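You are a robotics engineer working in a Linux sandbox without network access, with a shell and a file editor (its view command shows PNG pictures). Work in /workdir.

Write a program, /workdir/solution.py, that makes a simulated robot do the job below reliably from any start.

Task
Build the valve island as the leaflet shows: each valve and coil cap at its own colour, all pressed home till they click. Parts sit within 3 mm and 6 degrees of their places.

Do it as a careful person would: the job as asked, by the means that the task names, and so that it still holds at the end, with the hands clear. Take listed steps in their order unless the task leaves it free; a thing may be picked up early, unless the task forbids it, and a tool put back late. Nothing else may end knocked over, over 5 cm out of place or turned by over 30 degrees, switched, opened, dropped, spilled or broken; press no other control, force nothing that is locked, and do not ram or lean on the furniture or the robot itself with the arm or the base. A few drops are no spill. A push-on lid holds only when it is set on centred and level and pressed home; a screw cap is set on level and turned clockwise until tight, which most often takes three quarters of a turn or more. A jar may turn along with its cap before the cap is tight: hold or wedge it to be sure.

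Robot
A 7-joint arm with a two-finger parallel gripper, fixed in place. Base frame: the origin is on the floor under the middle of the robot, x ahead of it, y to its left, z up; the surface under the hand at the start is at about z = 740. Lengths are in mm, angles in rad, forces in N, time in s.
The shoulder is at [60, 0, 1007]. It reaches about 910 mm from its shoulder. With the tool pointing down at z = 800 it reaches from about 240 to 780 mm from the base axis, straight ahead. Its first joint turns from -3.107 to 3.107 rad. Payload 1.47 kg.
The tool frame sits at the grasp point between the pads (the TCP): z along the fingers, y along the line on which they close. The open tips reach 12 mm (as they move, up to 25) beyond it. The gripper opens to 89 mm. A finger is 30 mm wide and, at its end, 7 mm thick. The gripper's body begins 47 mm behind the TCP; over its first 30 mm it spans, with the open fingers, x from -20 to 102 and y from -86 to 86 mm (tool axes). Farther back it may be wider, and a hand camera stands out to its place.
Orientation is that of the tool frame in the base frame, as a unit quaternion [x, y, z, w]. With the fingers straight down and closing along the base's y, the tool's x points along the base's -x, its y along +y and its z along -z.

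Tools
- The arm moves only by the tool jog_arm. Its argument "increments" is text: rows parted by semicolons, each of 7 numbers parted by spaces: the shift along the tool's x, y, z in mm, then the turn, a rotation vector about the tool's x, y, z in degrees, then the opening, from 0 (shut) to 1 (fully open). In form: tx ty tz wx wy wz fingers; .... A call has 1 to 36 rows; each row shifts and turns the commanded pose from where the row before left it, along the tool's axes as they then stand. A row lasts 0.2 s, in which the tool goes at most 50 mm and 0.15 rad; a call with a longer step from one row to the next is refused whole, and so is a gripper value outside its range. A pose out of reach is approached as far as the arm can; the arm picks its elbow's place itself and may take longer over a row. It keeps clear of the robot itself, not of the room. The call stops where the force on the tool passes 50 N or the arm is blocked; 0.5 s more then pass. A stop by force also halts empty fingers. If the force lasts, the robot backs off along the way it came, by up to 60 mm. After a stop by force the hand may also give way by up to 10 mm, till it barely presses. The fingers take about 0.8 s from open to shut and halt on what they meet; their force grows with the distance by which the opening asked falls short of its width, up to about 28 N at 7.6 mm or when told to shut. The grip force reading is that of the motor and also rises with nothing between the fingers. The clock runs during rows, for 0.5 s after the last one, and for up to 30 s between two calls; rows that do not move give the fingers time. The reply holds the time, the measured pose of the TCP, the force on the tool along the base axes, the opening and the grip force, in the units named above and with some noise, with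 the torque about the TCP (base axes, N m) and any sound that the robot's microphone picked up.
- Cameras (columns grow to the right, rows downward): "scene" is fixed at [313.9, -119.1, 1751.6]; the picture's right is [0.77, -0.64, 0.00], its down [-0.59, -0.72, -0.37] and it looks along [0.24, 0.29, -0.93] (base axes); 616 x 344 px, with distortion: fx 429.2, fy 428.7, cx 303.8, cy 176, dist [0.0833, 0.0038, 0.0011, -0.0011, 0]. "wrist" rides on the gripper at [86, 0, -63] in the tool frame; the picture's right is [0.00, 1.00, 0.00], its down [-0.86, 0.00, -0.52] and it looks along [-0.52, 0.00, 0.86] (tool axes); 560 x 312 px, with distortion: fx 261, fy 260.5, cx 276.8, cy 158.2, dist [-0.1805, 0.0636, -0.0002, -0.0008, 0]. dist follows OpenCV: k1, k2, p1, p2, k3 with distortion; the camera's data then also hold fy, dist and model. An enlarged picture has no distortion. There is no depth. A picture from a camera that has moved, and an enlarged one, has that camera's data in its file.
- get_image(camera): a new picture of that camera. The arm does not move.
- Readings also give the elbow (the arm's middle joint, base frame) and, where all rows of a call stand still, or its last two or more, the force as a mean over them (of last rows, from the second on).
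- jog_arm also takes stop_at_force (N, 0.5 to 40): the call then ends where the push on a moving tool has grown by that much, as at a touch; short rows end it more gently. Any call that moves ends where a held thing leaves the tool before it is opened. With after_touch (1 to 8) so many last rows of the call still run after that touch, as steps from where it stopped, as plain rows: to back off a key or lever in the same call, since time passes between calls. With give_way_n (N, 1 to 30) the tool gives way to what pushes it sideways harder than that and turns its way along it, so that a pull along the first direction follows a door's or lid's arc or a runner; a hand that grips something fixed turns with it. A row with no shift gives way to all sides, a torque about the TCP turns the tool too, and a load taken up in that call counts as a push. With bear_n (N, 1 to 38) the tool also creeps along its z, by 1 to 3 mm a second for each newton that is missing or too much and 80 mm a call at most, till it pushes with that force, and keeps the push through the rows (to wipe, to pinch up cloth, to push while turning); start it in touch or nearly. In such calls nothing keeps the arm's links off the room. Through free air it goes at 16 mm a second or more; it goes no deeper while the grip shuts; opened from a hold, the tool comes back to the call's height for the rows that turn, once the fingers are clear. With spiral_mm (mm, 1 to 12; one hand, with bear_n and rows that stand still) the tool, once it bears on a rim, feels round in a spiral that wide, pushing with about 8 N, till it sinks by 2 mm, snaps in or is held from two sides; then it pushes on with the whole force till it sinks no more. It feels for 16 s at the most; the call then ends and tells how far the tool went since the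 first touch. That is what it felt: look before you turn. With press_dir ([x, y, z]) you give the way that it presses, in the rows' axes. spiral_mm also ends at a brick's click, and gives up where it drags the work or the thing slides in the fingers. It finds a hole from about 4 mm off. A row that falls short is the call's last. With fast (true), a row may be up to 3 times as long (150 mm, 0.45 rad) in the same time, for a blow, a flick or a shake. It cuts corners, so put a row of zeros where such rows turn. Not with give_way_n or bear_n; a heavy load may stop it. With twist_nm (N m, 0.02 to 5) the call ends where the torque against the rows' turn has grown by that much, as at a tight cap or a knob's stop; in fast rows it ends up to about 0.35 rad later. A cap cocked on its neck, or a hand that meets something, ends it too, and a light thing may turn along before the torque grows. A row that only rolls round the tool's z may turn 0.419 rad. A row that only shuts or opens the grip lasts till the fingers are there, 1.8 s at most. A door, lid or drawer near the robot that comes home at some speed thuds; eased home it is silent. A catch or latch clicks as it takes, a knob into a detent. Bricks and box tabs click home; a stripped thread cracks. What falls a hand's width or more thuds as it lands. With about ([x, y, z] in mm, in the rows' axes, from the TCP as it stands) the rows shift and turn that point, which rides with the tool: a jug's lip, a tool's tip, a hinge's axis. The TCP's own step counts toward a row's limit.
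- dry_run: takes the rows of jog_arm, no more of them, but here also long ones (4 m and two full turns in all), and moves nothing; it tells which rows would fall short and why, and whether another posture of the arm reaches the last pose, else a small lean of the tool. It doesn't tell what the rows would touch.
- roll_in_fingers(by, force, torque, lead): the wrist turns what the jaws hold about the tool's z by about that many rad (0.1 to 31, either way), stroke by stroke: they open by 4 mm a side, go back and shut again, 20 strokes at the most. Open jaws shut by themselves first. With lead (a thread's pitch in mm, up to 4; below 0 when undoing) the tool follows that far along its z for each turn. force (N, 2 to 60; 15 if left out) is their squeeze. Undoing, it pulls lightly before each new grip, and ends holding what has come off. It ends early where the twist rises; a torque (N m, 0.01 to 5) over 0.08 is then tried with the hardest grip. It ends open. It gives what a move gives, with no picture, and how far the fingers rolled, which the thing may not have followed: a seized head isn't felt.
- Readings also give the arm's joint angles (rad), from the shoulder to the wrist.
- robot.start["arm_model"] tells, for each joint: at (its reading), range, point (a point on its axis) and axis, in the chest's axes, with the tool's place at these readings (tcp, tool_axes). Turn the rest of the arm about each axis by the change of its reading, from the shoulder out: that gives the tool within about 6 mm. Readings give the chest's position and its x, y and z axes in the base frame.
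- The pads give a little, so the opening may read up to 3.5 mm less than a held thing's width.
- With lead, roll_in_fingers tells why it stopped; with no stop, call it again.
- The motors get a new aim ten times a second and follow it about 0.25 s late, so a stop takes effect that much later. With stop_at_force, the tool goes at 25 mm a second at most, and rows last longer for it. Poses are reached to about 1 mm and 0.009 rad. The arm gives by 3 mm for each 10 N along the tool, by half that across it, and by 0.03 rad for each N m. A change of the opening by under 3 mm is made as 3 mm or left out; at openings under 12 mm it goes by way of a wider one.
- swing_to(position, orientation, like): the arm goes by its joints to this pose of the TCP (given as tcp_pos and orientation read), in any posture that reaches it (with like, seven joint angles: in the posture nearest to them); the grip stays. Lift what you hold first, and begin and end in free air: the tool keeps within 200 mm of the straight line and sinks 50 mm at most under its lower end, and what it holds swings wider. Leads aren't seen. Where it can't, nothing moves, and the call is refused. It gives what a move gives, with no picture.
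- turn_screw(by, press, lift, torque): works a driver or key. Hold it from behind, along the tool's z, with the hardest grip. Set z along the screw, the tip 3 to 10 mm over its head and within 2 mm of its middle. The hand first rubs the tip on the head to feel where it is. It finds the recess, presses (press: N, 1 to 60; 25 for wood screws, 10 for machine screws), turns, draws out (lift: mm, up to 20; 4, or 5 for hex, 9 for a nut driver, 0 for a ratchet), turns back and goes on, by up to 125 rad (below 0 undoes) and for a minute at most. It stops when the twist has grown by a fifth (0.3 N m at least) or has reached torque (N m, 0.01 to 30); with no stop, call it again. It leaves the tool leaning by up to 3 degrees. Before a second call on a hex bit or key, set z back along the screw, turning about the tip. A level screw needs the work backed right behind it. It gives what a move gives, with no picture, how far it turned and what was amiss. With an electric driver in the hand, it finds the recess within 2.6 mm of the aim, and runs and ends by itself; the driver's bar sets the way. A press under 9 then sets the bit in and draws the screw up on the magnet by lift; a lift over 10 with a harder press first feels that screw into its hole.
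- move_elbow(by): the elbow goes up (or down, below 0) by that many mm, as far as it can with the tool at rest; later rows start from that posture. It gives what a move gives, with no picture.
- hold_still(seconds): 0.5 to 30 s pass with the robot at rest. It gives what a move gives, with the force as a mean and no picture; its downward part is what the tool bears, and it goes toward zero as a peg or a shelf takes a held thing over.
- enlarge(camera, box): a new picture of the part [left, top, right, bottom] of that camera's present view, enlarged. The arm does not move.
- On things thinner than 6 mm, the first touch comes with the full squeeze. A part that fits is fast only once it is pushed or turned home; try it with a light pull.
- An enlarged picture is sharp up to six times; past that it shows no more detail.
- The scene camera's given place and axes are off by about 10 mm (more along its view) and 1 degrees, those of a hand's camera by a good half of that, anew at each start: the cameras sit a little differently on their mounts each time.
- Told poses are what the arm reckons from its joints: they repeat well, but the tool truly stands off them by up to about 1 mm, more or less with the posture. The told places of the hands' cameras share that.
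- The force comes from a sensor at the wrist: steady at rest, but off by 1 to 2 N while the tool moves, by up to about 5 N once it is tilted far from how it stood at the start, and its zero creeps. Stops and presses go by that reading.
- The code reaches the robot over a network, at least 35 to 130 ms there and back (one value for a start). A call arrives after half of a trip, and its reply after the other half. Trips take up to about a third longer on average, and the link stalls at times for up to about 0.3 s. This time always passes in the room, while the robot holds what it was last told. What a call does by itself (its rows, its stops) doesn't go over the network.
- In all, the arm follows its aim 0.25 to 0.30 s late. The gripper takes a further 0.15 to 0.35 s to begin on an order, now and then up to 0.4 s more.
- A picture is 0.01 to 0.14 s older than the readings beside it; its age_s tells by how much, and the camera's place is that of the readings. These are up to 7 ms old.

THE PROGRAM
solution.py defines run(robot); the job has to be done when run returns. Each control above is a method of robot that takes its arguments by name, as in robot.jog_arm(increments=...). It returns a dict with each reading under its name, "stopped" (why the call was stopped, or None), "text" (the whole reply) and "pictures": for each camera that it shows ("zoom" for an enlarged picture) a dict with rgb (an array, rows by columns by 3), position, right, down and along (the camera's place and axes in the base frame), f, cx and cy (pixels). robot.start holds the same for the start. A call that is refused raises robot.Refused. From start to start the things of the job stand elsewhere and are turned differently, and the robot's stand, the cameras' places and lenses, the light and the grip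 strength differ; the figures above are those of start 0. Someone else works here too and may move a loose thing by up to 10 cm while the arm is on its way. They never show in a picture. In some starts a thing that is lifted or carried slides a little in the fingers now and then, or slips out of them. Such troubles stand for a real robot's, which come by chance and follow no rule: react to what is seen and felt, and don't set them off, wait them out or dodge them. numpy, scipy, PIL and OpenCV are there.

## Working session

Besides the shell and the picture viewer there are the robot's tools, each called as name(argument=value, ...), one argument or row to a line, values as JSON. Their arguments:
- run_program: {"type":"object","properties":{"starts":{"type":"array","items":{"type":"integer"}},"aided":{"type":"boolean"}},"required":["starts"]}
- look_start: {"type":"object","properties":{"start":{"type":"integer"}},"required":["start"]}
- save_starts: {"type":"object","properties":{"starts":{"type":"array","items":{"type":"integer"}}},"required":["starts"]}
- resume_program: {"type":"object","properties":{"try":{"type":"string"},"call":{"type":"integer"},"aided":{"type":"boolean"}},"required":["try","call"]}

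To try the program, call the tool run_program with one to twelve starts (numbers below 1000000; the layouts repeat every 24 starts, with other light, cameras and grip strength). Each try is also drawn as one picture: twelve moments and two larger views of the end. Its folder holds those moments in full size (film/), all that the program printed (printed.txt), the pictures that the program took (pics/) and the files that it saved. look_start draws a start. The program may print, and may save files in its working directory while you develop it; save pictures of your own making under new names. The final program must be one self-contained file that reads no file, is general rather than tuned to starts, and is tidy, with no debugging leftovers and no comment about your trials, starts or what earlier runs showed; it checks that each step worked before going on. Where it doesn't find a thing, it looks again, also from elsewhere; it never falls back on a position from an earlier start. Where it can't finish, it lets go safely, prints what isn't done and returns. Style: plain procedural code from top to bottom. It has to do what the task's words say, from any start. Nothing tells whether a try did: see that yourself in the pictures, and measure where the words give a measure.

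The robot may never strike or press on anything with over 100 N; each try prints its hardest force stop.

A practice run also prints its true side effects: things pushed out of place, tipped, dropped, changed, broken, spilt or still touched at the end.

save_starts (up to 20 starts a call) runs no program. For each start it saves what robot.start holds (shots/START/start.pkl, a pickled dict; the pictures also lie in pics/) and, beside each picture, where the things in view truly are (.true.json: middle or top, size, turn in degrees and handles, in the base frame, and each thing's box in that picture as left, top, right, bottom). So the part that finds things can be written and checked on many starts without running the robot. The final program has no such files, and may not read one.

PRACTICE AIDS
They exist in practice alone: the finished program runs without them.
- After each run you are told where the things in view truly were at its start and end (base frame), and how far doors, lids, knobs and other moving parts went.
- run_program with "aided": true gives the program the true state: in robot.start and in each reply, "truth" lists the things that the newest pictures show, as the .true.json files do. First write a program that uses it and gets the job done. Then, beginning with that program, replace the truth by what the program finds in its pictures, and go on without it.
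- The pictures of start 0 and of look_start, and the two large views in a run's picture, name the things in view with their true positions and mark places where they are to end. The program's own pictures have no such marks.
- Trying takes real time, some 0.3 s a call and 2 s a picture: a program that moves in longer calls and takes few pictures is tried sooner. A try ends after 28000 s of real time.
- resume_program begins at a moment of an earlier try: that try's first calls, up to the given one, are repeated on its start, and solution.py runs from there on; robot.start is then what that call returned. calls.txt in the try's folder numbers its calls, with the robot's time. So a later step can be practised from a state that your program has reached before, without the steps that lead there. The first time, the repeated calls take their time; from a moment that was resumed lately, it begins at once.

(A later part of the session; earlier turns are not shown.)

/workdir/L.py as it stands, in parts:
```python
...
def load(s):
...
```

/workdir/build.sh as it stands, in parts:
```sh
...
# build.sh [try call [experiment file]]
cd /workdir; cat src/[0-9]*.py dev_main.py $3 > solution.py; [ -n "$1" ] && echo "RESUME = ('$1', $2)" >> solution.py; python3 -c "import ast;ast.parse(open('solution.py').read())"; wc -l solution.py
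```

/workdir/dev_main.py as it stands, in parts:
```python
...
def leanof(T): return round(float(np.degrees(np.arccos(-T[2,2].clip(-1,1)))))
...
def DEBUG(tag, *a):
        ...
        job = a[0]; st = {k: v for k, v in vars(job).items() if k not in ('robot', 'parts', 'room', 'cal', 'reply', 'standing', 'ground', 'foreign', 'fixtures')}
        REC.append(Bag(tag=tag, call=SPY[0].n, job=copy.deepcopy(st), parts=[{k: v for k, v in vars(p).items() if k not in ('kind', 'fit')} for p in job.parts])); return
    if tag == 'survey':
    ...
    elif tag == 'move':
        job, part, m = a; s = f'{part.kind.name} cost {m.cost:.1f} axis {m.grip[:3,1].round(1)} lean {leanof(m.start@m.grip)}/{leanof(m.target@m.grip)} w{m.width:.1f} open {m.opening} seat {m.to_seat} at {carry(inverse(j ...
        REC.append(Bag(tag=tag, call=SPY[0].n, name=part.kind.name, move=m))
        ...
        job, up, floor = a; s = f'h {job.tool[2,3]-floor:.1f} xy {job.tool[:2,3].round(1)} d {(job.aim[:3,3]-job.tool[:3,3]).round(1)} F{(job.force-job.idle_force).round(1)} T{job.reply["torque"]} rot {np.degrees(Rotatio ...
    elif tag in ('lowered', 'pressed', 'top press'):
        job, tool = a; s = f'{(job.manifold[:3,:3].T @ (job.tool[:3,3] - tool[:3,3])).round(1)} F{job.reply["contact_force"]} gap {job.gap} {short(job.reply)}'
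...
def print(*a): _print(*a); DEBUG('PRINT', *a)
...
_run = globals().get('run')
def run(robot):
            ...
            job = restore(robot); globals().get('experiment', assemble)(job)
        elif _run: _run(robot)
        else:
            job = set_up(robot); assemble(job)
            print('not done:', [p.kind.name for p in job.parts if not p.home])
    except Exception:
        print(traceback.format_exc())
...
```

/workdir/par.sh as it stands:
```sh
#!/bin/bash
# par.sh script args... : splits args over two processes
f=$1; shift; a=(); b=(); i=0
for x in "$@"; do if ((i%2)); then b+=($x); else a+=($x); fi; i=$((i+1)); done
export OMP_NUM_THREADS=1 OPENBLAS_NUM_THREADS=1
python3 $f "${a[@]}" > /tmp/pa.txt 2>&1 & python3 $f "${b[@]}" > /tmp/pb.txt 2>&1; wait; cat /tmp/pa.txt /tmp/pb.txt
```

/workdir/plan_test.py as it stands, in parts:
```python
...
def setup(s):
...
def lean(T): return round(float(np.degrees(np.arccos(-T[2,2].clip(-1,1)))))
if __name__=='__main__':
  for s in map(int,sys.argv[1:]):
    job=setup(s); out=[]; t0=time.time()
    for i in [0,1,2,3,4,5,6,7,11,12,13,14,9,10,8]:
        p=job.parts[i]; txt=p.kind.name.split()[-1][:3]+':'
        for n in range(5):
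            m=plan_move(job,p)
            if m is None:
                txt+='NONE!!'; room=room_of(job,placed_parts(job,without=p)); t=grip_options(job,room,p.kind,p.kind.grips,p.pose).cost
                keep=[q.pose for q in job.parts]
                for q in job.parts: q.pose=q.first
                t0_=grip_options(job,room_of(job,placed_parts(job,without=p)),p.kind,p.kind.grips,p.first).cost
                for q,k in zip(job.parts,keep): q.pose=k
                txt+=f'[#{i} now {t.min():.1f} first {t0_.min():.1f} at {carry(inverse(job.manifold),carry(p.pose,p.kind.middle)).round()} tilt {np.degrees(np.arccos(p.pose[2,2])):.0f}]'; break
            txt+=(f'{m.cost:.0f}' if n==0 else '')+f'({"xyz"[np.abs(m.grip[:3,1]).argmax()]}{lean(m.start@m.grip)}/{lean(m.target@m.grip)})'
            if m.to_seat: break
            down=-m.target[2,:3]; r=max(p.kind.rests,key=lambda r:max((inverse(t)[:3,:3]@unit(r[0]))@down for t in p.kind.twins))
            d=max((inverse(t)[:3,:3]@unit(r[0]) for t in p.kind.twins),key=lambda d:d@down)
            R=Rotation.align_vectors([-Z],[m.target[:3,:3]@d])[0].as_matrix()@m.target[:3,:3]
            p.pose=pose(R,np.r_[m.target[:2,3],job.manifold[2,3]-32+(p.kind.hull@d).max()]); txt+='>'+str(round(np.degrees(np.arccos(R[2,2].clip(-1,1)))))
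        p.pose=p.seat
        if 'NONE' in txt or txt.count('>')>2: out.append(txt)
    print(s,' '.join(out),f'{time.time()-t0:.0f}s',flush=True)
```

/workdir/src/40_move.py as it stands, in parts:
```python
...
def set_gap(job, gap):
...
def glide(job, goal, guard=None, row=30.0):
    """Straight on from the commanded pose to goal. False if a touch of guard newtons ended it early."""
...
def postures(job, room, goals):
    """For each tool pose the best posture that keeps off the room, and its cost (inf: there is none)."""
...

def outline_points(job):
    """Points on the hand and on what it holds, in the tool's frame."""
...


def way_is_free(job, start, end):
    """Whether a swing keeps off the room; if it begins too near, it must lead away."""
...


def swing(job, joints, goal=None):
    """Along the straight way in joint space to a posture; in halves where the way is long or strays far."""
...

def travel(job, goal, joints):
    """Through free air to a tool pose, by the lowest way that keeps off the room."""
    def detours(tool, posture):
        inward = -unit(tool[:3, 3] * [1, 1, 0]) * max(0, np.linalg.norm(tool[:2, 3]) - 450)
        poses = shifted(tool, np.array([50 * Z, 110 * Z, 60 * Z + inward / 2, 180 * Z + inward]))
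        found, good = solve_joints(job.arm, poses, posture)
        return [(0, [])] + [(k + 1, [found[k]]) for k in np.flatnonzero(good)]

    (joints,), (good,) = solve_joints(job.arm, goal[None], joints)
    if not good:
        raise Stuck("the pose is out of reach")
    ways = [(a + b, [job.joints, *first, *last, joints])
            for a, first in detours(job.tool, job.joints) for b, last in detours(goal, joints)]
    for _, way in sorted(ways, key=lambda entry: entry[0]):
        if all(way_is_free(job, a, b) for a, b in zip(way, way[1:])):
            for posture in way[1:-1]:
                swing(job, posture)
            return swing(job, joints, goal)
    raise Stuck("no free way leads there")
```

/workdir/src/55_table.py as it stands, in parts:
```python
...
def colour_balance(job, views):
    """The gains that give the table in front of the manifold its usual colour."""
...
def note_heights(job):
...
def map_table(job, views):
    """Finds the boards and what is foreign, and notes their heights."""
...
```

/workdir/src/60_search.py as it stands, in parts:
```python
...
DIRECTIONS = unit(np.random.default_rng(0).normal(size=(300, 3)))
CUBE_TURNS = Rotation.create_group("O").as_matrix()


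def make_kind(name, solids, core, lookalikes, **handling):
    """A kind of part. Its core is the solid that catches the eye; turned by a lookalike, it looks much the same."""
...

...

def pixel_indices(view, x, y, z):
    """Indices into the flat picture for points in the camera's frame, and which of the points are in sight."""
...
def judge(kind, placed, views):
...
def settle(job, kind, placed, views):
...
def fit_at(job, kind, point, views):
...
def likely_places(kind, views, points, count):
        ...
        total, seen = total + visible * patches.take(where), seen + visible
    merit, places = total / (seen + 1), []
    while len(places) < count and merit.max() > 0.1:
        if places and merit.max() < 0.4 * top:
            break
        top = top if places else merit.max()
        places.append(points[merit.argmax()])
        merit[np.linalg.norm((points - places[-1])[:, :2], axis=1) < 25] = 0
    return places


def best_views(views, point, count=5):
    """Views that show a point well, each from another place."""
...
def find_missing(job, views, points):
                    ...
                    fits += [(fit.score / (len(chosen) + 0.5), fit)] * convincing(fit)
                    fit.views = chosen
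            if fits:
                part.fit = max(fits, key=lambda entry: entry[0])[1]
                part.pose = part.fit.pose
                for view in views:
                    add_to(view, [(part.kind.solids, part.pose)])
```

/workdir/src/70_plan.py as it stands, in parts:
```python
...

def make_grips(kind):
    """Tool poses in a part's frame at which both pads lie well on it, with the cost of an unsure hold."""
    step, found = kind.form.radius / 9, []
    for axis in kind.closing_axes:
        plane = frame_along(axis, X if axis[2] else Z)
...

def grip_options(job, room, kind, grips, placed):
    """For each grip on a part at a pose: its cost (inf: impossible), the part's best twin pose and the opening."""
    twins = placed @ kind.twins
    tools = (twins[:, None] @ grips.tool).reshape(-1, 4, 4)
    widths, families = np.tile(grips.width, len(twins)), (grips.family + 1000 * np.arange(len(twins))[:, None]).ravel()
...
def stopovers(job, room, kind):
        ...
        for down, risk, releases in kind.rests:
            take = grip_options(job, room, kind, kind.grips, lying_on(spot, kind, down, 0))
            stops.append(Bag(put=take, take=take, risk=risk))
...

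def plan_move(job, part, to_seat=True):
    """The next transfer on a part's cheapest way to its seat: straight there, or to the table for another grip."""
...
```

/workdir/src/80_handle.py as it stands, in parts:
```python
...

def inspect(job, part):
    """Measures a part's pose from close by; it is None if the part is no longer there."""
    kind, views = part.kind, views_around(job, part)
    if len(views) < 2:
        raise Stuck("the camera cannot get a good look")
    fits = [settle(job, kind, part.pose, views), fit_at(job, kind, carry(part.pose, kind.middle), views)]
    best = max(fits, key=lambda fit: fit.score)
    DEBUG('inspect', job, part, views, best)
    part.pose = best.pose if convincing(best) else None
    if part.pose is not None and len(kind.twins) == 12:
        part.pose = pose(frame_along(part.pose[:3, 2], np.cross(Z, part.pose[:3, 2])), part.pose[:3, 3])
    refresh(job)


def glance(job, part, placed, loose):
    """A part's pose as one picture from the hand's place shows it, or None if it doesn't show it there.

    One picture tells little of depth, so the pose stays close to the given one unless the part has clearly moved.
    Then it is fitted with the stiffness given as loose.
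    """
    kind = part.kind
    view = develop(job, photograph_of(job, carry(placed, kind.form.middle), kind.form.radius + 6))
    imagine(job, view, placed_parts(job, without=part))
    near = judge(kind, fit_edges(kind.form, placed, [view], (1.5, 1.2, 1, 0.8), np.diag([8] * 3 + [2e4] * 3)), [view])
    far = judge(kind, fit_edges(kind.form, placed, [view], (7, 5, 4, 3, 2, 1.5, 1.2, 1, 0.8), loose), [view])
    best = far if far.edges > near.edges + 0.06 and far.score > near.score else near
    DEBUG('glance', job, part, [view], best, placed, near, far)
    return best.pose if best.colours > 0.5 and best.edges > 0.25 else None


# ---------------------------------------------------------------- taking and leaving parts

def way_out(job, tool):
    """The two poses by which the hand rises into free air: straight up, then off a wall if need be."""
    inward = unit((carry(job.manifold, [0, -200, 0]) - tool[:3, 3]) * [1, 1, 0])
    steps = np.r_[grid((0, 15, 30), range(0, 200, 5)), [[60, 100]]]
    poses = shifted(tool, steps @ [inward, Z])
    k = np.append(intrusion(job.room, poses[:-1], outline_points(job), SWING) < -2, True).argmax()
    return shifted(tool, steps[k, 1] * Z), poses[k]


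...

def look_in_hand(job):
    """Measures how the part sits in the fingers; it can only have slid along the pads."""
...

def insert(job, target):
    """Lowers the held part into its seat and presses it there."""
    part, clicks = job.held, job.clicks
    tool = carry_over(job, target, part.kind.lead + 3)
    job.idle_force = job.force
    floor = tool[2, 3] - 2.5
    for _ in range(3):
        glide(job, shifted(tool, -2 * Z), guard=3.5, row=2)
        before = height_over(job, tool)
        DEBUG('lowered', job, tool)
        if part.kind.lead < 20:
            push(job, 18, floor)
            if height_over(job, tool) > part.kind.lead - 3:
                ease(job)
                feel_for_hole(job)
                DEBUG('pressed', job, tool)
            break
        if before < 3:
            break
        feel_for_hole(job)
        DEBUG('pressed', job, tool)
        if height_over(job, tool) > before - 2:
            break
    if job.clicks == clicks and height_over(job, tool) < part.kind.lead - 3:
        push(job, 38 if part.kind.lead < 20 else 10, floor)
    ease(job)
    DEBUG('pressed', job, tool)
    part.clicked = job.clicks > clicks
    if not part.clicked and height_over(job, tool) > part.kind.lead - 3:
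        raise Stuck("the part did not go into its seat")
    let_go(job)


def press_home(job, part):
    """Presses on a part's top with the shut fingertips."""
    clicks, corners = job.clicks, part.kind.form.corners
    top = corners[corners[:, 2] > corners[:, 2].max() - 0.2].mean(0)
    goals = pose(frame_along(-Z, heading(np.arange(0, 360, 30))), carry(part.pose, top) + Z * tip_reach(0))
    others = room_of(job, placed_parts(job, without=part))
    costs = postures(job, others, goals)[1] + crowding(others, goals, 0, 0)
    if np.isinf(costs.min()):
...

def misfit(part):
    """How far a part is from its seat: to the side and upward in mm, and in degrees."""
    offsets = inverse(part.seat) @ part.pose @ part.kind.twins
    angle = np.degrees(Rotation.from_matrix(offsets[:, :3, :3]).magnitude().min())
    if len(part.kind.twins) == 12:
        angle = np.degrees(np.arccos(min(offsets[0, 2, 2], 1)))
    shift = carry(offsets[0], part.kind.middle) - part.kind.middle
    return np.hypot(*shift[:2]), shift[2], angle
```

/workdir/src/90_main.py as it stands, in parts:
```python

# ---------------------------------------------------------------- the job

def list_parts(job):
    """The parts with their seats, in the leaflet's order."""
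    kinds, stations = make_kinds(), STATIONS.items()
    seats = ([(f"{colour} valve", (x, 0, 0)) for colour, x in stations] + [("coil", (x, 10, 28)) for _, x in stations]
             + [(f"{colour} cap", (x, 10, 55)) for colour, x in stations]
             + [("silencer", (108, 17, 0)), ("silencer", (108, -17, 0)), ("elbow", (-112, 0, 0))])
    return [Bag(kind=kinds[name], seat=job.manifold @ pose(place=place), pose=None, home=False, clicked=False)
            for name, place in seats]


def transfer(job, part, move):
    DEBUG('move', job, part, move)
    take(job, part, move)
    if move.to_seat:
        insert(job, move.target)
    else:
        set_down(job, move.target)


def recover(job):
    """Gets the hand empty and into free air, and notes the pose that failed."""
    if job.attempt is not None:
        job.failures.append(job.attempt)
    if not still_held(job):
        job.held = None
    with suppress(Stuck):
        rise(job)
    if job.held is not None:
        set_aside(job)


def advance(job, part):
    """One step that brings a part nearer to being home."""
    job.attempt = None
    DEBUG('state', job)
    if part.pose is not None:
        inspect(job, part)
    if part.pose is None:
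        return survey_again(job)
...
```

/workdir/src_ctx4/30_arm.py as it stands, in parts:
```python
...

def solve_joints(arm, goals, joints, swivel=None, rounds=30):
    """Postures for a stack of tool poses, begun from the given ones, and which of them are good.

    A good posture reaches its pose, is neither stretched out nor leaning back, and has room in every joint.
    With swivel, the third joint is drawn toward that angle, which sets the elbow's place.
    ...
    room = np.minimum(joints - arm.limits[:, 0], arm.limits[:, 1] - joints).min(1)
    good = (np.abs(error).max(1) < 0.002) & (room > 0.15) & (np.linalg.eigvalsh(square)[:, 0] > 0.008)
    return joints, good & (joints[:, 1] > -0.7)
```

```bash
cd /workdir && python3 - <<'E'
from sub import *
# ---- moving
between('40_move.py','def outline_points(','def way_is_free(','''def outline(gap, kind=None, in_hand=None):
    """Points on the hand and on a part that it holds, in the tool's frame."""
    points = hand_shape(*[round(gap / 4) * 4] * 2).points
    return points if kind is None else np.concatenate([points, carry(in_hand, kind.rough.faces.at)])


def outline_points(job):
    return outline(job.gap, job.held and job.held.kind, job.in_hand)


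''')
between('40_move.py','def travel(',None,'''def travel(job, goal, joints):
    """Through free air to a tool pose and its posture, by the lowest way that keeps off the room."""
    def detours(tool, posture):
        inward = -unit(tool[:3, 3] * [1, 1, 0]) * max(0, np.linalg.norm(tool[:2, 3]) - 450)
        poses = shifted(tool, np.array([50 * Z, 110 * Z, 60 * Z + inward / 2, 180 * Z + inward]))
        found, good = solve_joints(job.arm, poses, posture)
        return [(0, [])] + [(k + 1, [found[k]]) for k in np.flatnonzero(good)]

    high_up = pose(frame_along(-Z, heading(np.arange(0, 360, 90))), carry(job.manifold, [0, -170, 220]))
    middles = [(0, [])] + [(5, [posture]) for posture in postures(job, None, high_up)[0]]
    firsts, lasts = detours(job.tool, job.joints), detours(goal, joints)
    ways = [(a + b + c, [job.joints, *first, *middle, *last, joints])
            for a, first in firsts for b, middle in middles for c, last in lasts]
    is_free = cache(lambda start, end: way_is_free(job, np.array(start), np.array(end)))
    for _, way in sorted(ways, key=lambda entry: entry[0]):
        if all(is_free(tuple(a), tuple(b)) for a, b in zip(way, way[1:])):
            for posture in way[1:-1]:
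                swing(job, posture)
            return swing(job, joints, goal)
    DEBUG('no way', job.joints.round(2).tolist(), joints.round(2).tolist())
    raise Stuck("no free way leads there")


def way_out(job, tool, points):
    """How the hand gets from a low pose into free air: straight up, then off a wall if need be.

    Gives these two poses and the posture at the last one, or None if the arm cannot do it.
    """
    inward = unit((carry(job.manifold, [0, -200, 0]) - tool[:3, 3]) * [1, 1, 0])
    low, cost = postures(job, job.room, tool[None])
    for away in (0, 15, 30, 60) if np.isfinite(cost[0]) else ():
        poses = shifted(tool, away * inward + np.arange(0, 200, 5)[:, None] * Z)
        for entry in poses[intrusion(job.room, poses, points, SWING) < -2][:9:4]:
            above = shifted(entry, -away * inward)
            joints, good = solve_joints(job.arm, np.array([above, entry]), low[0])
            if good.all() and arm_intrusion(job, job.room, joints[1:])[0] < 0:
                return Bag(above=above, entry=entry, joints=joints[1])
    return None
''')
# ---- planning
sub('70_plan.py','''def grip_options(job, room, kind, grips, placed):
    """For each grip on a part at a pose: its cost (inf: impossible), the part's best twin pose and the opening."""
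    twins = placed @ kind.twins
''','''def grip_options(job, room, kind, placed, askew=np.eye(3)):
    """For each grip on a part at a pose: its cost (inf: impossible), the part's best twin pose and the opening.

    With askew, the grips are laid out as if the part stood turned by so much.
    """
    grips, middle = kind.grips, carry(placed, kind.middle)
    twins = pose(askew, middle - askew @ middle) @ placed @ kind.twins
''')
s=open('src/70_plan.py').read().replace('grip_options(job, room, kind, kind.grips, ','grip_options(job, room, kind, '); open('src/70_plan.py','w').write(s)
between('70_plan.py','def plan_move(',None,'''def cheapest(job, kind, take, ways):
    """The best transfer that the arm can carry out. A way is a cost for each grip, with the options for letting go."""
    grips, totals = kind.grips, take.cost + np.array([costs for costs, _ in ways])
    for _ in range(20):
        way, k = np.unravel_index(totals.argmin(), totals.shape)
        if np.isinf(totals[way, k]):
            break
        grip, put = grips.tool[k], ways[way][1]
        points = outline(take.opening[k], kind, inverse(grip))
        if all(way_out(job, end.pose[k] @ grip, points) for end in (take, put) if end):
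            return Bag(cost=totals[way, k], start=take.pose[k], opening=take.opening[k], grip=grip,
                       width=grips.width[k], target=put and put.pose[k], way=way)
        totals[way, grips.family == grips.family[k]] = np.inf
    return None


def plan_lift(job, part):
    """The best grip just to get hold of a part, if need be askew to its faces: it turns as the fingers shut."""
    kind, room = part.kind, room_of(job, placed_parts(job, without=part))
    for degrees in ([0], [10] * 6, [20] * 6):
        turns = turn(np.array([X, -X, Y, -Y, Z, -Z])[:len(degrees)], np.array(degrees))
        moves = [cheapest(job, kind, grip_options(job, room, kind, part.pose, askew), [(kind.grips.hold_cost, None)])
                 for askew in turns]
        if any(moves):
            return min(filter(None, moves), key=lambda move: move.cost)
    return None


def plan_move(job, part, to_seat=True):
    """The next transfer on a part's cheapest way to its seat: straight there, or to the table for another grip."""
    kind, grips = part.kind, part.kind.grips
    room = room_of(job, placed_parts(job, without=part))
    take, seat = grip_options(job, room, kind, part.pose), grip_options(job, room, kind, part.seat)
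    finish = seat.cost + grips.press_cost + grips.hold_cost
    ways = [(finish if to_seat else finish + np.inf, seat)]
    if np.isfinite(take.cost.min()) and (take.cost + ways[0][0]).min() > finish.min() + 4.5:
        stops, onward = stopovers(job, room, kind), finish
        for _ in range(4):
            via = [stop.put.cost + grips.hold_cost + 2 + stop.risk + (stop.take.cost + onward).min() for stop in stops]
            onward = np.min([finish, *via], axis=0)
        ways += [(costs, stop.put) for costs, stop in zip(via, stops)]
    return cheapest(job, kind, take, ways) or plan_lift(job, part)
''')
# ---- kinds
between('60_search.py','def make_kind(','def pixel_indices(','''def make_kind(name, solids, core, lookalikes, closing_axes, rests, twins=1, lead=9, latches=True):
    """A kind of part.

    Its core is the solid that catches the eye; turned by a lookalike, it looks much the same. It can be turned
    into so many twins without a change, and it enters its seat at the height of its lead. A rest is the direction
    that points down when it lies on the table, the risk that it topples, and directions from which it falls so.
    """
    form = shape(solids, 1.0)
    rough = shape(solids, form.radius / 13)
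    faces, middle = rough.faces, (solids[core].corners.min(0) + solids[core].corners.max(0)) / 2
    shown = [faces.area * np.maximum(0, faces.normal @ d) * ~hidden(solids, faces.at, 1e4 * d) for d in DIRECTIONS]
    kind = Bag(name=name, solids=solids, form=form, rough=rough, shown=np.array(shown, np.float32), middle=middle,
               core=solids[core], hull=form.corners[ConvexHull(form.corners).vertices],
               materials=np.array([MATERIALS.index(body.material) for body in solids])[faces.solid],
               lookalikes=pose(lookalikes, middle - lookalikes @ middle), rests=rests, lead=lead, latches=latches,
               twins=pose(turn(Z, np.arange(twins) * 360 / twins)), round=twins == ROUND)
    kind.grips = make_grips(kind, closing_axes)
    return kind


def make_kinds():
    def tipped(degrees, toward):
        return toward * np.sin(np.radians(degrees)) - Z * np.cos(np.radians(degrees))

    every_way = [X, -X, Y, -Y, Z, -Z]
    rolls = np.concatenate([turn(X, flip) @ turn(Z, np.arange(0, 60, 15)) for flip in (0, 180)])
    tumbles = np.concatenate([turn(X, np.arange(0, 360, 90)), turn(Y, np.array([90, 270]))])
    coil_rests = [(down, 0, []) for down in (-Z, X, -X, -Y)]
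    valve_rests = [(-Z, 1.5, [])] + [(down, 0, []) for down in every_way[:4]]
    cap_rests = [(-Z, 0, [tipped(30, Y)]), (Y, 0.5, [tipped(105, Y)])]
    elbow_rests = [(-Z, 2, [])] + [(tipped(93, side), 0, [tipped(120, side), tipped(115, Y)]) for side in (X, -X)]
    silencer_rests = [(-Z, 1.5, [])] + [(tipped(94, heading(a)), 0, [tipped(94, heading(a + 15))]) for a in (0, 30)]
    kinds = [make_kind("coil", coil_solids(), 0, CUBE_TURNS, every_way, coil_rests, lead=35, latches=False),
             make_kind("elbow", elbow_solids(), 2, CUBE_TURNS, every_way, elbow_rests),
             make_kind("silencer", silencer_solids(), 2, rolls, [*heading(np.arange(0, 60, 10)), Z, -Z],
                       silencer_rests, twins=6)]
    for colour in STATIONS:
        kinds += [make_kind(f"{colour} valve", valve_solids(colour), 0, CUBE_TURNS, every_way, valve_rests),
                  make_kind(f"{colour} cap", cap_solids(colour), 0, tumbles, [X, Z, -Z], cap_rests, twins=ROUND)]
    return {kind.name: kind for kind in kinds}


''')
sub('60_search.py','CUBE_TURNS = Rotation.create_group("O").as_matrix()\n','CUBE_TURNS = Rotation.create_group("O").as_matrix()\nROUND = 12\n')
sub('70_plan.py','def make_grips(kind):','def make_grips(kind, closing_axes):')
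sub('70_plan.py','in kind.closing_axes:','in closing_axes:')
between('60_search.py','    merit, places = total','def best_views(','''    merit, places = total / (seen + 1), []
    least = max(0.1, 0.4 * merit.max())
    while len(places) < count and merit.max() > least:
        places.append(points[merit.argmax()])
        merit[np.linalg.norm((points - places[-1])[:, :2], axis=1) < 25] = 0
    return places


''')
between('60_search.py','                    fit.views = chosen',None,'''            if fits:
                part.pose = max(fits, key=lambda entry: entry[0])[1].pose
                for view in views:
                    add_to(view, [(part.kind.solids, part.pose)])
''')
# ---- handling
between('80_handle.py','def inspect(','def look_in_hand(','''def inspect(job, part):
    """Measures a part's pose from close by; it is None if the part is no longer there."""
    kind, views = part.kind, views_around(job, part)
    if not views:
        raise Stuck("the camera cannot get a look at it")
    fits = [settle(job, kind, part.pose, views), fit_at(job, kind, carry(part.pose, kind.middle), views)]
    best = max(fits, key=lambda fit: fit.score)
    DEBUG('inspect', job, part, views, best)
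    part.pose = best.pose if convincing(best) else None
    if part.pose is not None and kind.round:
        part.pose = pose(frame_along(part.pose[:3, 2], np.cross(Z, part.pose[:3, 2])), part.pose[:3, 3])
    refresh(job)


def glance(job, part, placed, loose):
    """A part's pose as one picture from the hand's place shows it, or None if it doesn't show it there.

    One picture tells little of depth, so the pose stays close to the given one unless the part has clearly moved.
    Then it is fitted with the stiffness given as loose.
    """
    kind, middle = part.kind, carry(placed, part.kind.form.middle)
    view = develop(job, photograph_of(job, middle, kind.form.radius + 6))
    imagine(job, view, placed_parts(job, without=part))
    stiff = np.diag([8] * 3 + [2e4] * 3)
    near = judge(kind, fit_edges(kind.form, placed, [view], (1.5, 1.2, 1, 0.8), stiff), [view])
    far = judge(kind, fit_edges(kind.form, placed, [view], (7, 5, 4, 3, 2, 1.5, 1.2, 1, 0.8), loose), [view])
    apart = project(view, carry(far.pose, kind.hull)) - project(view, carry(near.pose, kind.hull))
    apart = np.linalg.norm(apart, axis=1).mean() * np.linalg.norm(view.pose[:3, 3] - middle) / view.f
    best = far if apart > 1 and far.edges > near.edges + 0.05 and far.score > near.score else near
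    DEBUG('glance', job, part, [view], best, placed, near, far)
    return best.pose if best.colours > 0.4 and best.edges > 0.3 else None


# ---------------------------------------------------------------- taking and leaving parts

def move_gently(job, goal, guard=6):
    if np.abs(goal - job.aim).max() > 0.01 and not glide(job, goal, guard):
        raise Stuck("the hand met something, or lost what it held")


def come_over(job, tool, height):
    """Brings the hand to a height over a tool pose."""
    way = way_out(job, tool, outline_points(job))
    if way is None:
        raise Stuck("the pose is out of reach")
    travel(job, way.entry, way.joints)
    move_gently(job, way.above)
    move_gently(job, shifted(tool, height * Z))


def rise(job):
    way = way_out(job, job.aim, outline_points(job))
    for goal in (way.above, way.entry) if way else (shifted(job.aim, 90 * Z),):
        move_gently(job, goal, guard=25)


def height_over(job, tool):
    return job.tool[2, 3] - tool[2, 3]


def grip(job, part, move):
    """Brings the fingers round a part and shuts them."""
    set_gap(job, move.opening)
    job.attempt = move.start @ move.grip
    come_over(job, job.attempt, 22)
    seen = glance(job, part, part.pose, np.diag([1] * 3 + [1e3] * 3))
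    shift = None if seen is None else carry(seen, part.kind.middle) - carry(part.pose, part.kind.middle)
    if shift is None or np.linalg.norm(shift) > 4:
        raise Stuck("the part is not where it was")
    tool = shifted(job.attempt, shift * [1, 1, 0])
    move_gently(job, shifted(tool, 20 * Z))
    if not (glide(job, shifted(tool, 6 * Z), guard=4, row=3) and glide(job, tool, guard=3, row=1.5)):
        DEBUG('touched at', height_over(job, tool))
        if height_over(job, tool) > 2.5:
            raise Stuck("the fingers met something")
        glide(job, shifted(job.aim, 0.7 * Z))
    slack = step_between(tool, job.tool) * [1, 0, 1, 0, 1, 0]
    set_gap(job, 0)
    DEBUG('grip', job, part, move, slack)
    if not -5 < job.gap - move.width < 2.5:
        set_gap(job, move.opening)
        raise Stuck("the fingers did not close on the part as they should")
    job.held, job.in_hand, job.release_gap = part, inverse(nudged(move.grip, slack)), move.opening
    job.taken_from, part.pose = part.pose, None
    refresh(job)


''')
between('80_handle.py','def insert(','def press_home(','''def insert(job, target):
    """Lowers the held part into its seat and presses it there."""
    kind, clicks = job.held.kind, job.clicks
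    tool = carry_over(job, target, kind.lead + 3)
    job.idle_force, floor = job.force, tool[2, 3] - 2.5
    for _ in range(3):
        glide(job, shifted(tool, -2 * Z), guard=3.5, row=2)
        DEBUG('lowered', job, tool)
        if kind.latches:
            push(job, 18, floor)
        before = height_over(job, tool)
        if job.clicks > clicks or before < (kind.lead - 3 if kind.latches else 3):
            break
        ease(job)
        feel_for_hole(job)
        DEBUG('felt', job, tool)
        if kind.latches or height_over(job, tool) > before - 2:
            break
        tool = shifted(job.tool, -height_over(job, tool) * Z)
    entered = height_over(job, tool) < kind.lead - 2.5
    if entered and job.clicks == clicks:
        push(job, 38, floor)
    DEBUG('pressed', job, tool)
    ease(job)
    job.held.clicked = job.clicks > clicks
    if not (entered or job.held.clicked):
        raise Stuck("the part did not go into its seat")
    let_go(job)


def turn_in_seat(job, part):
    """Turns a part about its upright axis till it stands as in the leaflet."""
    move = plan_lift(job, part)
    if move is None:
        raise Stuck("there is no room to turn it")
    angle, axis = misfit(part).turn, part.pose[:3, 3]
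    grip(job, part, move)
    back = turn(Z, -angle)
    glide(job, pose(back, axis - back @ axis) @ job.aim)
    DEBUG('turned', angle, job.force, job.reply['torque'])
    let_go(job)


''')
sub('80_handle.py','    part.clicked = job.clicks > clicks\n    DEBUG(\'top press\'','    part.clicked |= job.clicks > clicks\n    DEBUG(\'top press\'')
between('80_handle.py','def misfit(',None,'''def misfit(part):
    """How far a part is from its seat: aside and above in mm, its tilt and its turn in degrees."""
    kind, offset = part.kind, inverse(part.seat) @ part.pose
    shift, pitch = carry(offset, kind.middle) - kind.middle, 360 / len(kind.twins)
    angle = 0 if kind.round else (bearing_of(offset[:3, 0]) + pitch / 2) % pitch - pitch / 2
    return Bag(aside=np.hypot(*shift[:2]), above=shift[2], tilt=np.degrees(np.arccos(min(offset[2, 2], 1))), turn=angle)
''')
open('src/90_main.py','w').write('''

# ---------------------------------------------------------------- the job

def list_parts(job):
    """The parts with their seats, in the leaflet's order, each with the part that it sits on."""
    kinds = make_kinds()

    def part(name, place, base=None):
        return Bag(kind=kinds[name], seat=job.manifold @ pose(place=place), base=base, pose=None, home=False,
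                   clicked=False, corrections=0)

    valves = [part(f"{colour} valve", (x, 0, 0)) for colour, x in STATIONS.items()]
    coils = [part("coil", (x, 10, 28), valve) for x, valve in zip(STATIONS.values(), valves)]
    caps = [part(f"{colour} cap", (x, 10, 55), coil) for (colour, x), coil in zip(STATIONS.items(), coils)]
    fittings = [part("silencer", (108, 17, 0)), part("silencer", (108, -17, 0)), part("elbow", (-112, 0, 0))]
    return valves + coils + caps + fittings


def transfer(job, part, move):
    DEBUG('move', job, part, move)
    grip(job, part, move)
    part.clicked, part.corrections = False, 0
    rise(job)
    if move.target is None:
        set_aside(job)
    elif move.way == 0:
        insert(job, move.target)
    else:
        set_down(job, move.target)


def recover(job):
    """Gets the hand empty and into free air, and notes the pose that failed."""
    if job.attempt is not None:
        job.failures.append(job.attempt)
    for _ in range(3 if job.held else 0):
        set_gap(job, 0)
        if job.gap < 6:
            job.held.pose, job.held = job.taken_from, None
            break
        with suppress(Stuck):
            rise(job)
            return set_aside(job)
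        if not job.held:
            break
    with suppress(Stuck):
        let_go(job) if job.held else rise(job)
    refresh(job)


def locate(job, part):
    """Measures a part where it was last seen; if it isn't there, looks over the whole work place again."""
    if part.pose is not None:
        inspect(job, part)
    if part.pose is None:
        survey_again(job)
        if part.pose is not None:
            inspect(job, part)
    if part.pose is None:
        raise Stuck("it is nowhere to be seen")


def park(job, part):
    """Moves a part to a free spot of the table."""
    locate(job, part)
    move = plan_move(job, part, to_seat=False)
    if move is None:
        raise Stuck("the fingers cannot get at it")
    transfer(job, part, move)


def make_way(job, part):
    """Parks the loose part that lies nearest to one that the fingers cannot get at."""
    def distance(other):
        return np.linalg.norm(other.pose[:3, 3] - part.pose[:3, 3])

    others = [other for other in job.parts if other is not part and other.pose is not None and not other.home]
    if not others or min(map(distance, others)) > 100:
        raise Stuck("the fingers cannot get at it")
    park(job, min(others, key=distance))


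def advance(job, part):
    """One step that brings a part nearer to being home."""
    locate(job, part)
    kind, off = part.kind, misfit(part)
    DEBUG('misfit', off.aside, off.above, off.tilt, off.turn, part.clicked)
    entered = off.aside < 4 and (part.clicked or off.tilt < 10) and off.above < (kind.lead - 1 if kind.latches else 2.5)
    loose = kind.latches and not part.clicked
    leaning = off.tilt > 2 and any(other.base is part for other in job.parts) and kind.latches
    if not entered or (loose and part.corrections == 3):
        move = plan_move(job, part)
        return transfer(job, part, move) if move else make_way(job, part)
    part.corrections += 1
    if abs(off.turn) > 3.5 and part.corrections <= 2:
        turn_in_seat(job, part)
    elif loose or (leaning and part.corrections <= 2):
        press_home(job, part)
    else:
        part.home = True


def attempt(job, step, part):
    """Carries out a step, and tells whether it worked."""
    job.attempt = None
    DEBUG('state', job)
    try:
        step(job, part)
    except Stuck as trouble:
        print(f"{part.kind.name}: {trouble}")
        recover(job)
        return False
    return True


def bring_home(job, part):
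    troubles = 0
    for _ in range(14):
        if part.home or troubles == 5 or (part.base and not part.base.home):
            break
        troubles += not attempt(job, advance, part)


def clear_manifold(job):
    """Parks those parts beforehand that the growing island would shut in."""
    island = room_of(job, [(part.kind.solids, part.seat) for part in job.parts])
    table = room_of(job, [])
    for part in job.parts[1:]:
        if part.pose is not None and (np.abs(carry(inverse(job.manifold), part.pose[:3, 3])[:2]) < (230, 140)).all():
            now, later = ((grip_options(job, room, part.kind, part.pose).cost + part.kind.grips.hold_cost).min()
                          for room in (table, island))
            DEBUG('shut in', part.kind.name, now, later)
            if later > min(now + 1.5, 5):
                attempt(job, park, part)


def assemble(job):
    for part in job.parts * 2:
        bring_home(job, part)
    for part in job.parts:
        if part.home and not part.kind.latches:
            part.home, part.corrections = False, 0
            bring_home(job, part)


def set_up(job):
    find_manifold(job)
    views = first_look(job)
    job.balance = colour_balance(job, views)
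    map_table(job, [develop(job, view) for view in views])
    job.parts = list_parts(job)
    survey(job, views)


def run(robot):
    job = begin(robot)
    try:
        set_up(job)
    except Stuck as trouble:
        return print(f"Nothing is done: {trouble}")
    clear_manifold(job)
    assemble(job)
    left = [part.kind.name for part in job.parts if not part.home]
    print(f"Not done: {', '.join(left)}" if left else "The valve island is built.")
''')
s=open('dev_main.py').read()
s=s.replace("lean {leanof(m.start@m.grip)}/{leanof(m.target@m.grip)}","lean {leanof(m.start@m.grip)}/{None if m.target is None else leanof(m.target@m.grip)}").replace("seat {m.to_seat}","way {m.way}")
s=s.replace("('lowered', 'pressed', 'top press')","('lowered', 'pressed', 'top press', 'felt')").replace("if k not in ('kind', 'fit')","if k not in ('kind', 'fit', 'base', 'seat')")
s=s.replace("""        elif _run: _run(robot)
        else:
            job = set_up(robot); assemble(job)
            print('not done:', [p.kind.name for p in job.parts if not p.home])
""","""        else: _run(robot)
""")
open('dev_main.py','w').write(s)
open('plan_test.py','w').write(open('plan_test.py').read().split("if __name__")[0]+'''if __name__=='__main__':
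  for s in map(int,sys.argv[1:]):
    job=setup(s); out=[]; t0=time.time(); order=[0,1,2,3,4,5,6,7,11,12,13,14,10,9,8]
    island=room_of(job,[(p.kind.solids,p.seat) for p in job.parts]); table=room_of(job,[]); todo=[]
    for i in order[1:]:
        p=job.parts[i]
        if (np.abs(carry(inverse(job.manifold), p.pose[:3, 3])[:2]) < (230, 140)).all():
            now,later=((grip_options(job,room,p.kind,p.pose).cost+p.kind.grips.hold_cost).min() for room in (table,island))
            if later>min(now+1.5,5): todo.append((i,False))
    for i,seat in todo+[(i,True) for i in order]:
        p=job.parts[i]; txt=('' if seat else 'PARK')+p.kind.name.split()[-1][:3]+':'
        for n in range(5 if seat else 1):
            refresh(job); m=plan_move(job,p,seat)
            if m is None: txt+=f'NONE!![#{i}]'; break
            txt+=(f'{m.cost:.0f}' if n==0 else '')+f'({"xyz"[np.abs(m.grip[:3,1]).argmax()]}{lean(m.start@m.grip)}/'
            if m.target is None:
                txt+='LIFT)'; sp=free_spot(job,job.room); T=pose(frame_along(-Z,X),sp[:3,3])@inverse(m.grip); T[:2,3]=sp[:2,3]
            else:
                T=m.target; txt+=f'{lean(T@m.grip)})'
                if m.way==0: break
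            down=-T[2,:3]; r=max(p.kind.rests,key=lambda r:max((inverse(t)[:3,:3]@unit(r[0]))@down for t in p.kind.twins))
            d=max((inverse(t)[:3,:3]@unit(r[0]) for t in p.kind.twins),key=lambda d:d@down)
            R=Rotation.align_vectors([-Z],[T[:3,:3]@d])[0].as_matrix()@T[:3,:3]
            p.pose=pose(R,np.r_[T[:2,3],job.manifold[2,3]-32+(p.kind.hull@d).max()]); txt+='>'+str(round(np.degrees(np.arccos(R[2,2].clip(-1,1)))))
        if seat: p.pose=p.seat
        if any(w in txt for w in ('NONE','LIFT','PARK','elb')) or txt.count('>')>1: out.append(txt)
    print(s,' '.join(out),f'{time.time()-t0:.0f}s',flush=True)
''')
E
./par.sh plan_test.py $(seq 0 23)
```

```text
Traceback (most recent call last):
  File "/workdir/plan_test.py", line 2, in <module>
    for s in map(int,sys.argv[1:]):
                     ^^^
NameError: name 'sys' is not defined. Did you forget to import 'sys'?
Traceback (most recent call last):
  File "/workdir/plan_test.py", line 2, in <module>
    for s in map(int,sys.argv[1:]):
                     ^^^
NameError: name 'sys' is not defined. Did you forget to import 'sys'?
```

```bash
cd /workdir && cat > /tmp/head.py <<'E'
from L import *
K=make_kinds()
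def seats(): return [(x,0,0) for x in STATIONS.values()]+[(x,10,28) for x in STATIONS.values()]+[(-112,0,0),(108,-17,0),(108,17,0)]+[(x,10,55) for x in STATIONS.values()]
def setup(s):
    job,D=load(s); F=pickle.load(open(f'fits/{s}.pkl','rb'))
    job.fixtures,job.foreign=F['fixtures'],F['foreign']; job.failures=[]; note_heights(job)
    job.parts=[Bag(kind=K[p.name],pose=p.pose,seat=job.manifold@pose(place=q)) for p,q in zip(F['parts'],seats())]
    for p,f in zip(job.parts,F['parts']):
        if 'cap' in p.kind.name:
            z=Z if f.truth['tilt']==0 else (-Z if f.truth['tilt']==180 else p.pose[:3,2]); R=frame_along(z,np.cross(Z,z)+1e-6*X); p.pose=pose(R,np.array(f.truth['centre'])-R@[0,0,7])
    return job
def lean(T): return round(float(np.degrees(np.arccos(-T[2,2].clip(-1,1)))))
E
cat /tmp/head.py plan_test.py > /tmp/p.py && mv /tmp/p.py plan_test.py && ./par.sh plan_test.py $(seq 0 23)
```

```text
0 elb:8(z8/3)>93(y63/30) 41s
2 elb:12(z42/29)>93(y3/LIFT)>93(y3/3)>93(y3/LIFT)>93(y3/3)>93 38s
4 elb:13(x16/50)>93(y33/60)>0(y0/0) 36s
6 PARKcap:9(z12/0)>90 elb:8(z16/15)>93(y63/30) 46s
8 sil:2(z3/LIFT)>94(x49/45) elb:20(y31/30)>93(y63/30)>0(y0/0) 39s
10 elb:12(z4/3)>93(y63/30)>0(y0/0) 44s
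12 val:2(y51/LIFT)>0(y0/0) elb:1(x18/LIFT)>93(y63/30)>0(y0/0) 48s
14 elb:7(y8/12)>93(y63/30) 41s
16 PARKelb:13(y6/3)>93 elb:8(y33/60)>0(y0/0) 48s
18 elb:13(y25/27)>93(y63/30)>0(y0/0) 24s
20 elb:13(y23/27)>93(y63/30)>0(y0/0) 45s
22 elb:13(z54/29)>93(y63/30) 39s
1 coi:8(z16/15)>90(y30/60)>0(x0/0) elb:9(y37/60)>0(y0/0) 31s
3 elb:14(z11/30)>93(y63/30)>0(y0/0) 39s
5 elb:8(x46/20)>93(y3/3)>93(y63/30) 42s
7 elb:8(x43/20)>93(y3/LIFT)>93(y3/3)>93(y63/30) 25s
9 elb:12(y10/3)>93(y63/30)>0(y0/0) 35s
11 coi:1(x45/LIFT)>0(x0/0) elb:12(z3/15)>93(y63/30)>0(y0/0) 25s
13 PARKelb:9(y19/33)>93 coi:3(y46/LIFT)>0(x0/0) elb:8(y33/60)>0(y0/0) 36s
15 elb:15(y16/45)>93(y63/30) 35s
17 elb:16(x13/50)>93(y33/60)>0(y0/0) 44s
19 PARKelb:7(z9/3)>93 elb:8(y33/60)>0(y0/0) 39s
21 elb:19(y30/30)>93(y63/30)>0(y0/0) 36s
23 cap:14(x15/60)>90(x15/45)>0(x0/0) elb:16(x14/50)>93(y33/60)>0(y0/0) 57s
```

```bash
cd /workdir && cat > t8.py <<'E'
from plan_test import *
job=setup(int(sys.argv[1]))
for j in range(15):
    if j!=8: job.parts[j].pose=job.parts[j].seat
p=job.parts[8]; kind=p.kind; g=kind.grips; room=room_of(job,placed_parts(job,without=p)); refresh(job)
seat=grip_options(job,room,kind,p.seat)
def why(tool,pts):
    low,cost=postures(job,job.room,tool[None]); poses=shifted(tool,np.arange(0,200,5)[:,None]*Z); fr=np.flatnonzero(intrusion(job.room,poses,pts,SWING)<-2)
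    q,good=solve_joints(job.arm,poses[fr[:1]],low[0])
    return f'cost {cost[0]:.1f} low {low[0].round(1)} up {fr[:1]*5} q {q.round(1)} good {good} link {arm_intrusion(job,job.room,q).round()}'
for spot in free_spot(job,room)@pose(turn(Z,np.arange(0,360,90))):
  for down,_,_ in kind.rests[1:]:
    t=grip_options(job,room,kind,lying_on(spot,kind,down,0)); tot=t.cost+seat.cost+g.hold_cost+g.press_cost; k=tot.argmin()
    if np.isfinite(tot[k]):
        pts=outline(t.opening[k],kind,inverse(g.tool[k])); print(down.round(1),np.isfinite(tot).sum(),tot[k].round(1),g.hold_cost[k].round(1))
        for e in (t,seat): print('   ',way_out(job,e.pose[k]@g.tool[k],pts) is not None, why(e.pose[k]@g.tool[k],pts))
E
python3 t8.py 2
```

```text
[1.  0.  0.1] 10 3.5 1.6
    True cost 0.2 low [ 0.1  0.4 -0.   2.5  1.5  1.1 -2.9] up [95] q [[ 0.1  0.1 -0.   2.6  1.4  1.1 -2.6]] good [ True] link [-122.]
    False cost 0.0 low [ 0.8  1.1 -0.   0.8 -0.4  1.6 -0.7] up [75] q [[ 0.8  1.1 -0.   0.6 -0.4  1.8 -0.8]] good [False] link [-178.]
[1.  0.  0.1] 3 4.0 1.5
    True cost 0.2 low [ 0.9  0.9  0.   1.6 -0.6  1.7  2.7] up [95] q [[ 0.9  0.7 -0.   1.6 -0.6  1.8  2.7]] good [ True] link [-103.]
    False cost 0.0 low [ 0.8  1.1 -0.   0.8 -0.4  1.6 -0.7] up [75] q [[ 0.8  1.1 -0.   0.6 -0.4  1.8 -0.8]] good [False] link [-175.]
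```

```bash
cd /workdir && python3 - <<'E'
from sub import *
sub('30_arm.py','def solve_joints(arm, goals, joints, swivel=None, rounds=30):','def solve_joints(arm, goals, joints, swivel=None, margin=1.0, rounds=30):')
sub('30_arm.py','''    good = (np.abs(error).max(1) < 0.002) & (room > 0.15) & (np.linalg.eigvalsh(square)[:, 0] > 0.008)
''','''    bent = np.linalg.eigvalsh(square)[:, 0]
    good = (np.abs(error).max(1) < 0.002) & (room > 0.15 * margin) & (bent > 0.008 * margin)
''')
sub('30_arm.py','and has room in every joint.','and has a margin in every joint.')
sub('40_move.py','np.array([above, entry]), low[0])','np.array([above, entry]), low[0], margin=0.4)')
sub('40_move.py','found, good = solve_joints(job.arm, poses, posture)','found, good = solve_joints(job.arm, poses, posture, margin=0.4)')
sub('60_search.py','''    elbow_rests = [(-Z, 2, [])] + [(tipped(93, side), 0, [tipped(120, side), tipped(115, Y)]) for side in (X, -X)]
''','''    elbow_rests = [(-Z, 2, [])] + [(tipped(93, side), 0, [tipped(120, side), tipped(115, Y), tipped(93, unit(side + 1.5 * Y))])
                                   for side in (X, -X)]
''')
E
./par.sh plan_test.py 2 7 5 4 17 18; ./build.sh
```

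```text
2 elb:12(z42/29)>93(y63/30) 33s
5 elb:8(x46/20)>93(y3/3)>93(y63/30) 42s
17 elb:16(x13/50)>93(y33/60)>0(y0/0) 47s
7 elb:8(x43/20)>93(y48/45) 25s
4 elb:13(x16/50)>93(y33/60)>0(y0/0) 36s
18 elb:13(y25/27)>93(y63/30)>0(y0/0) 25s
1851 solution.py
```

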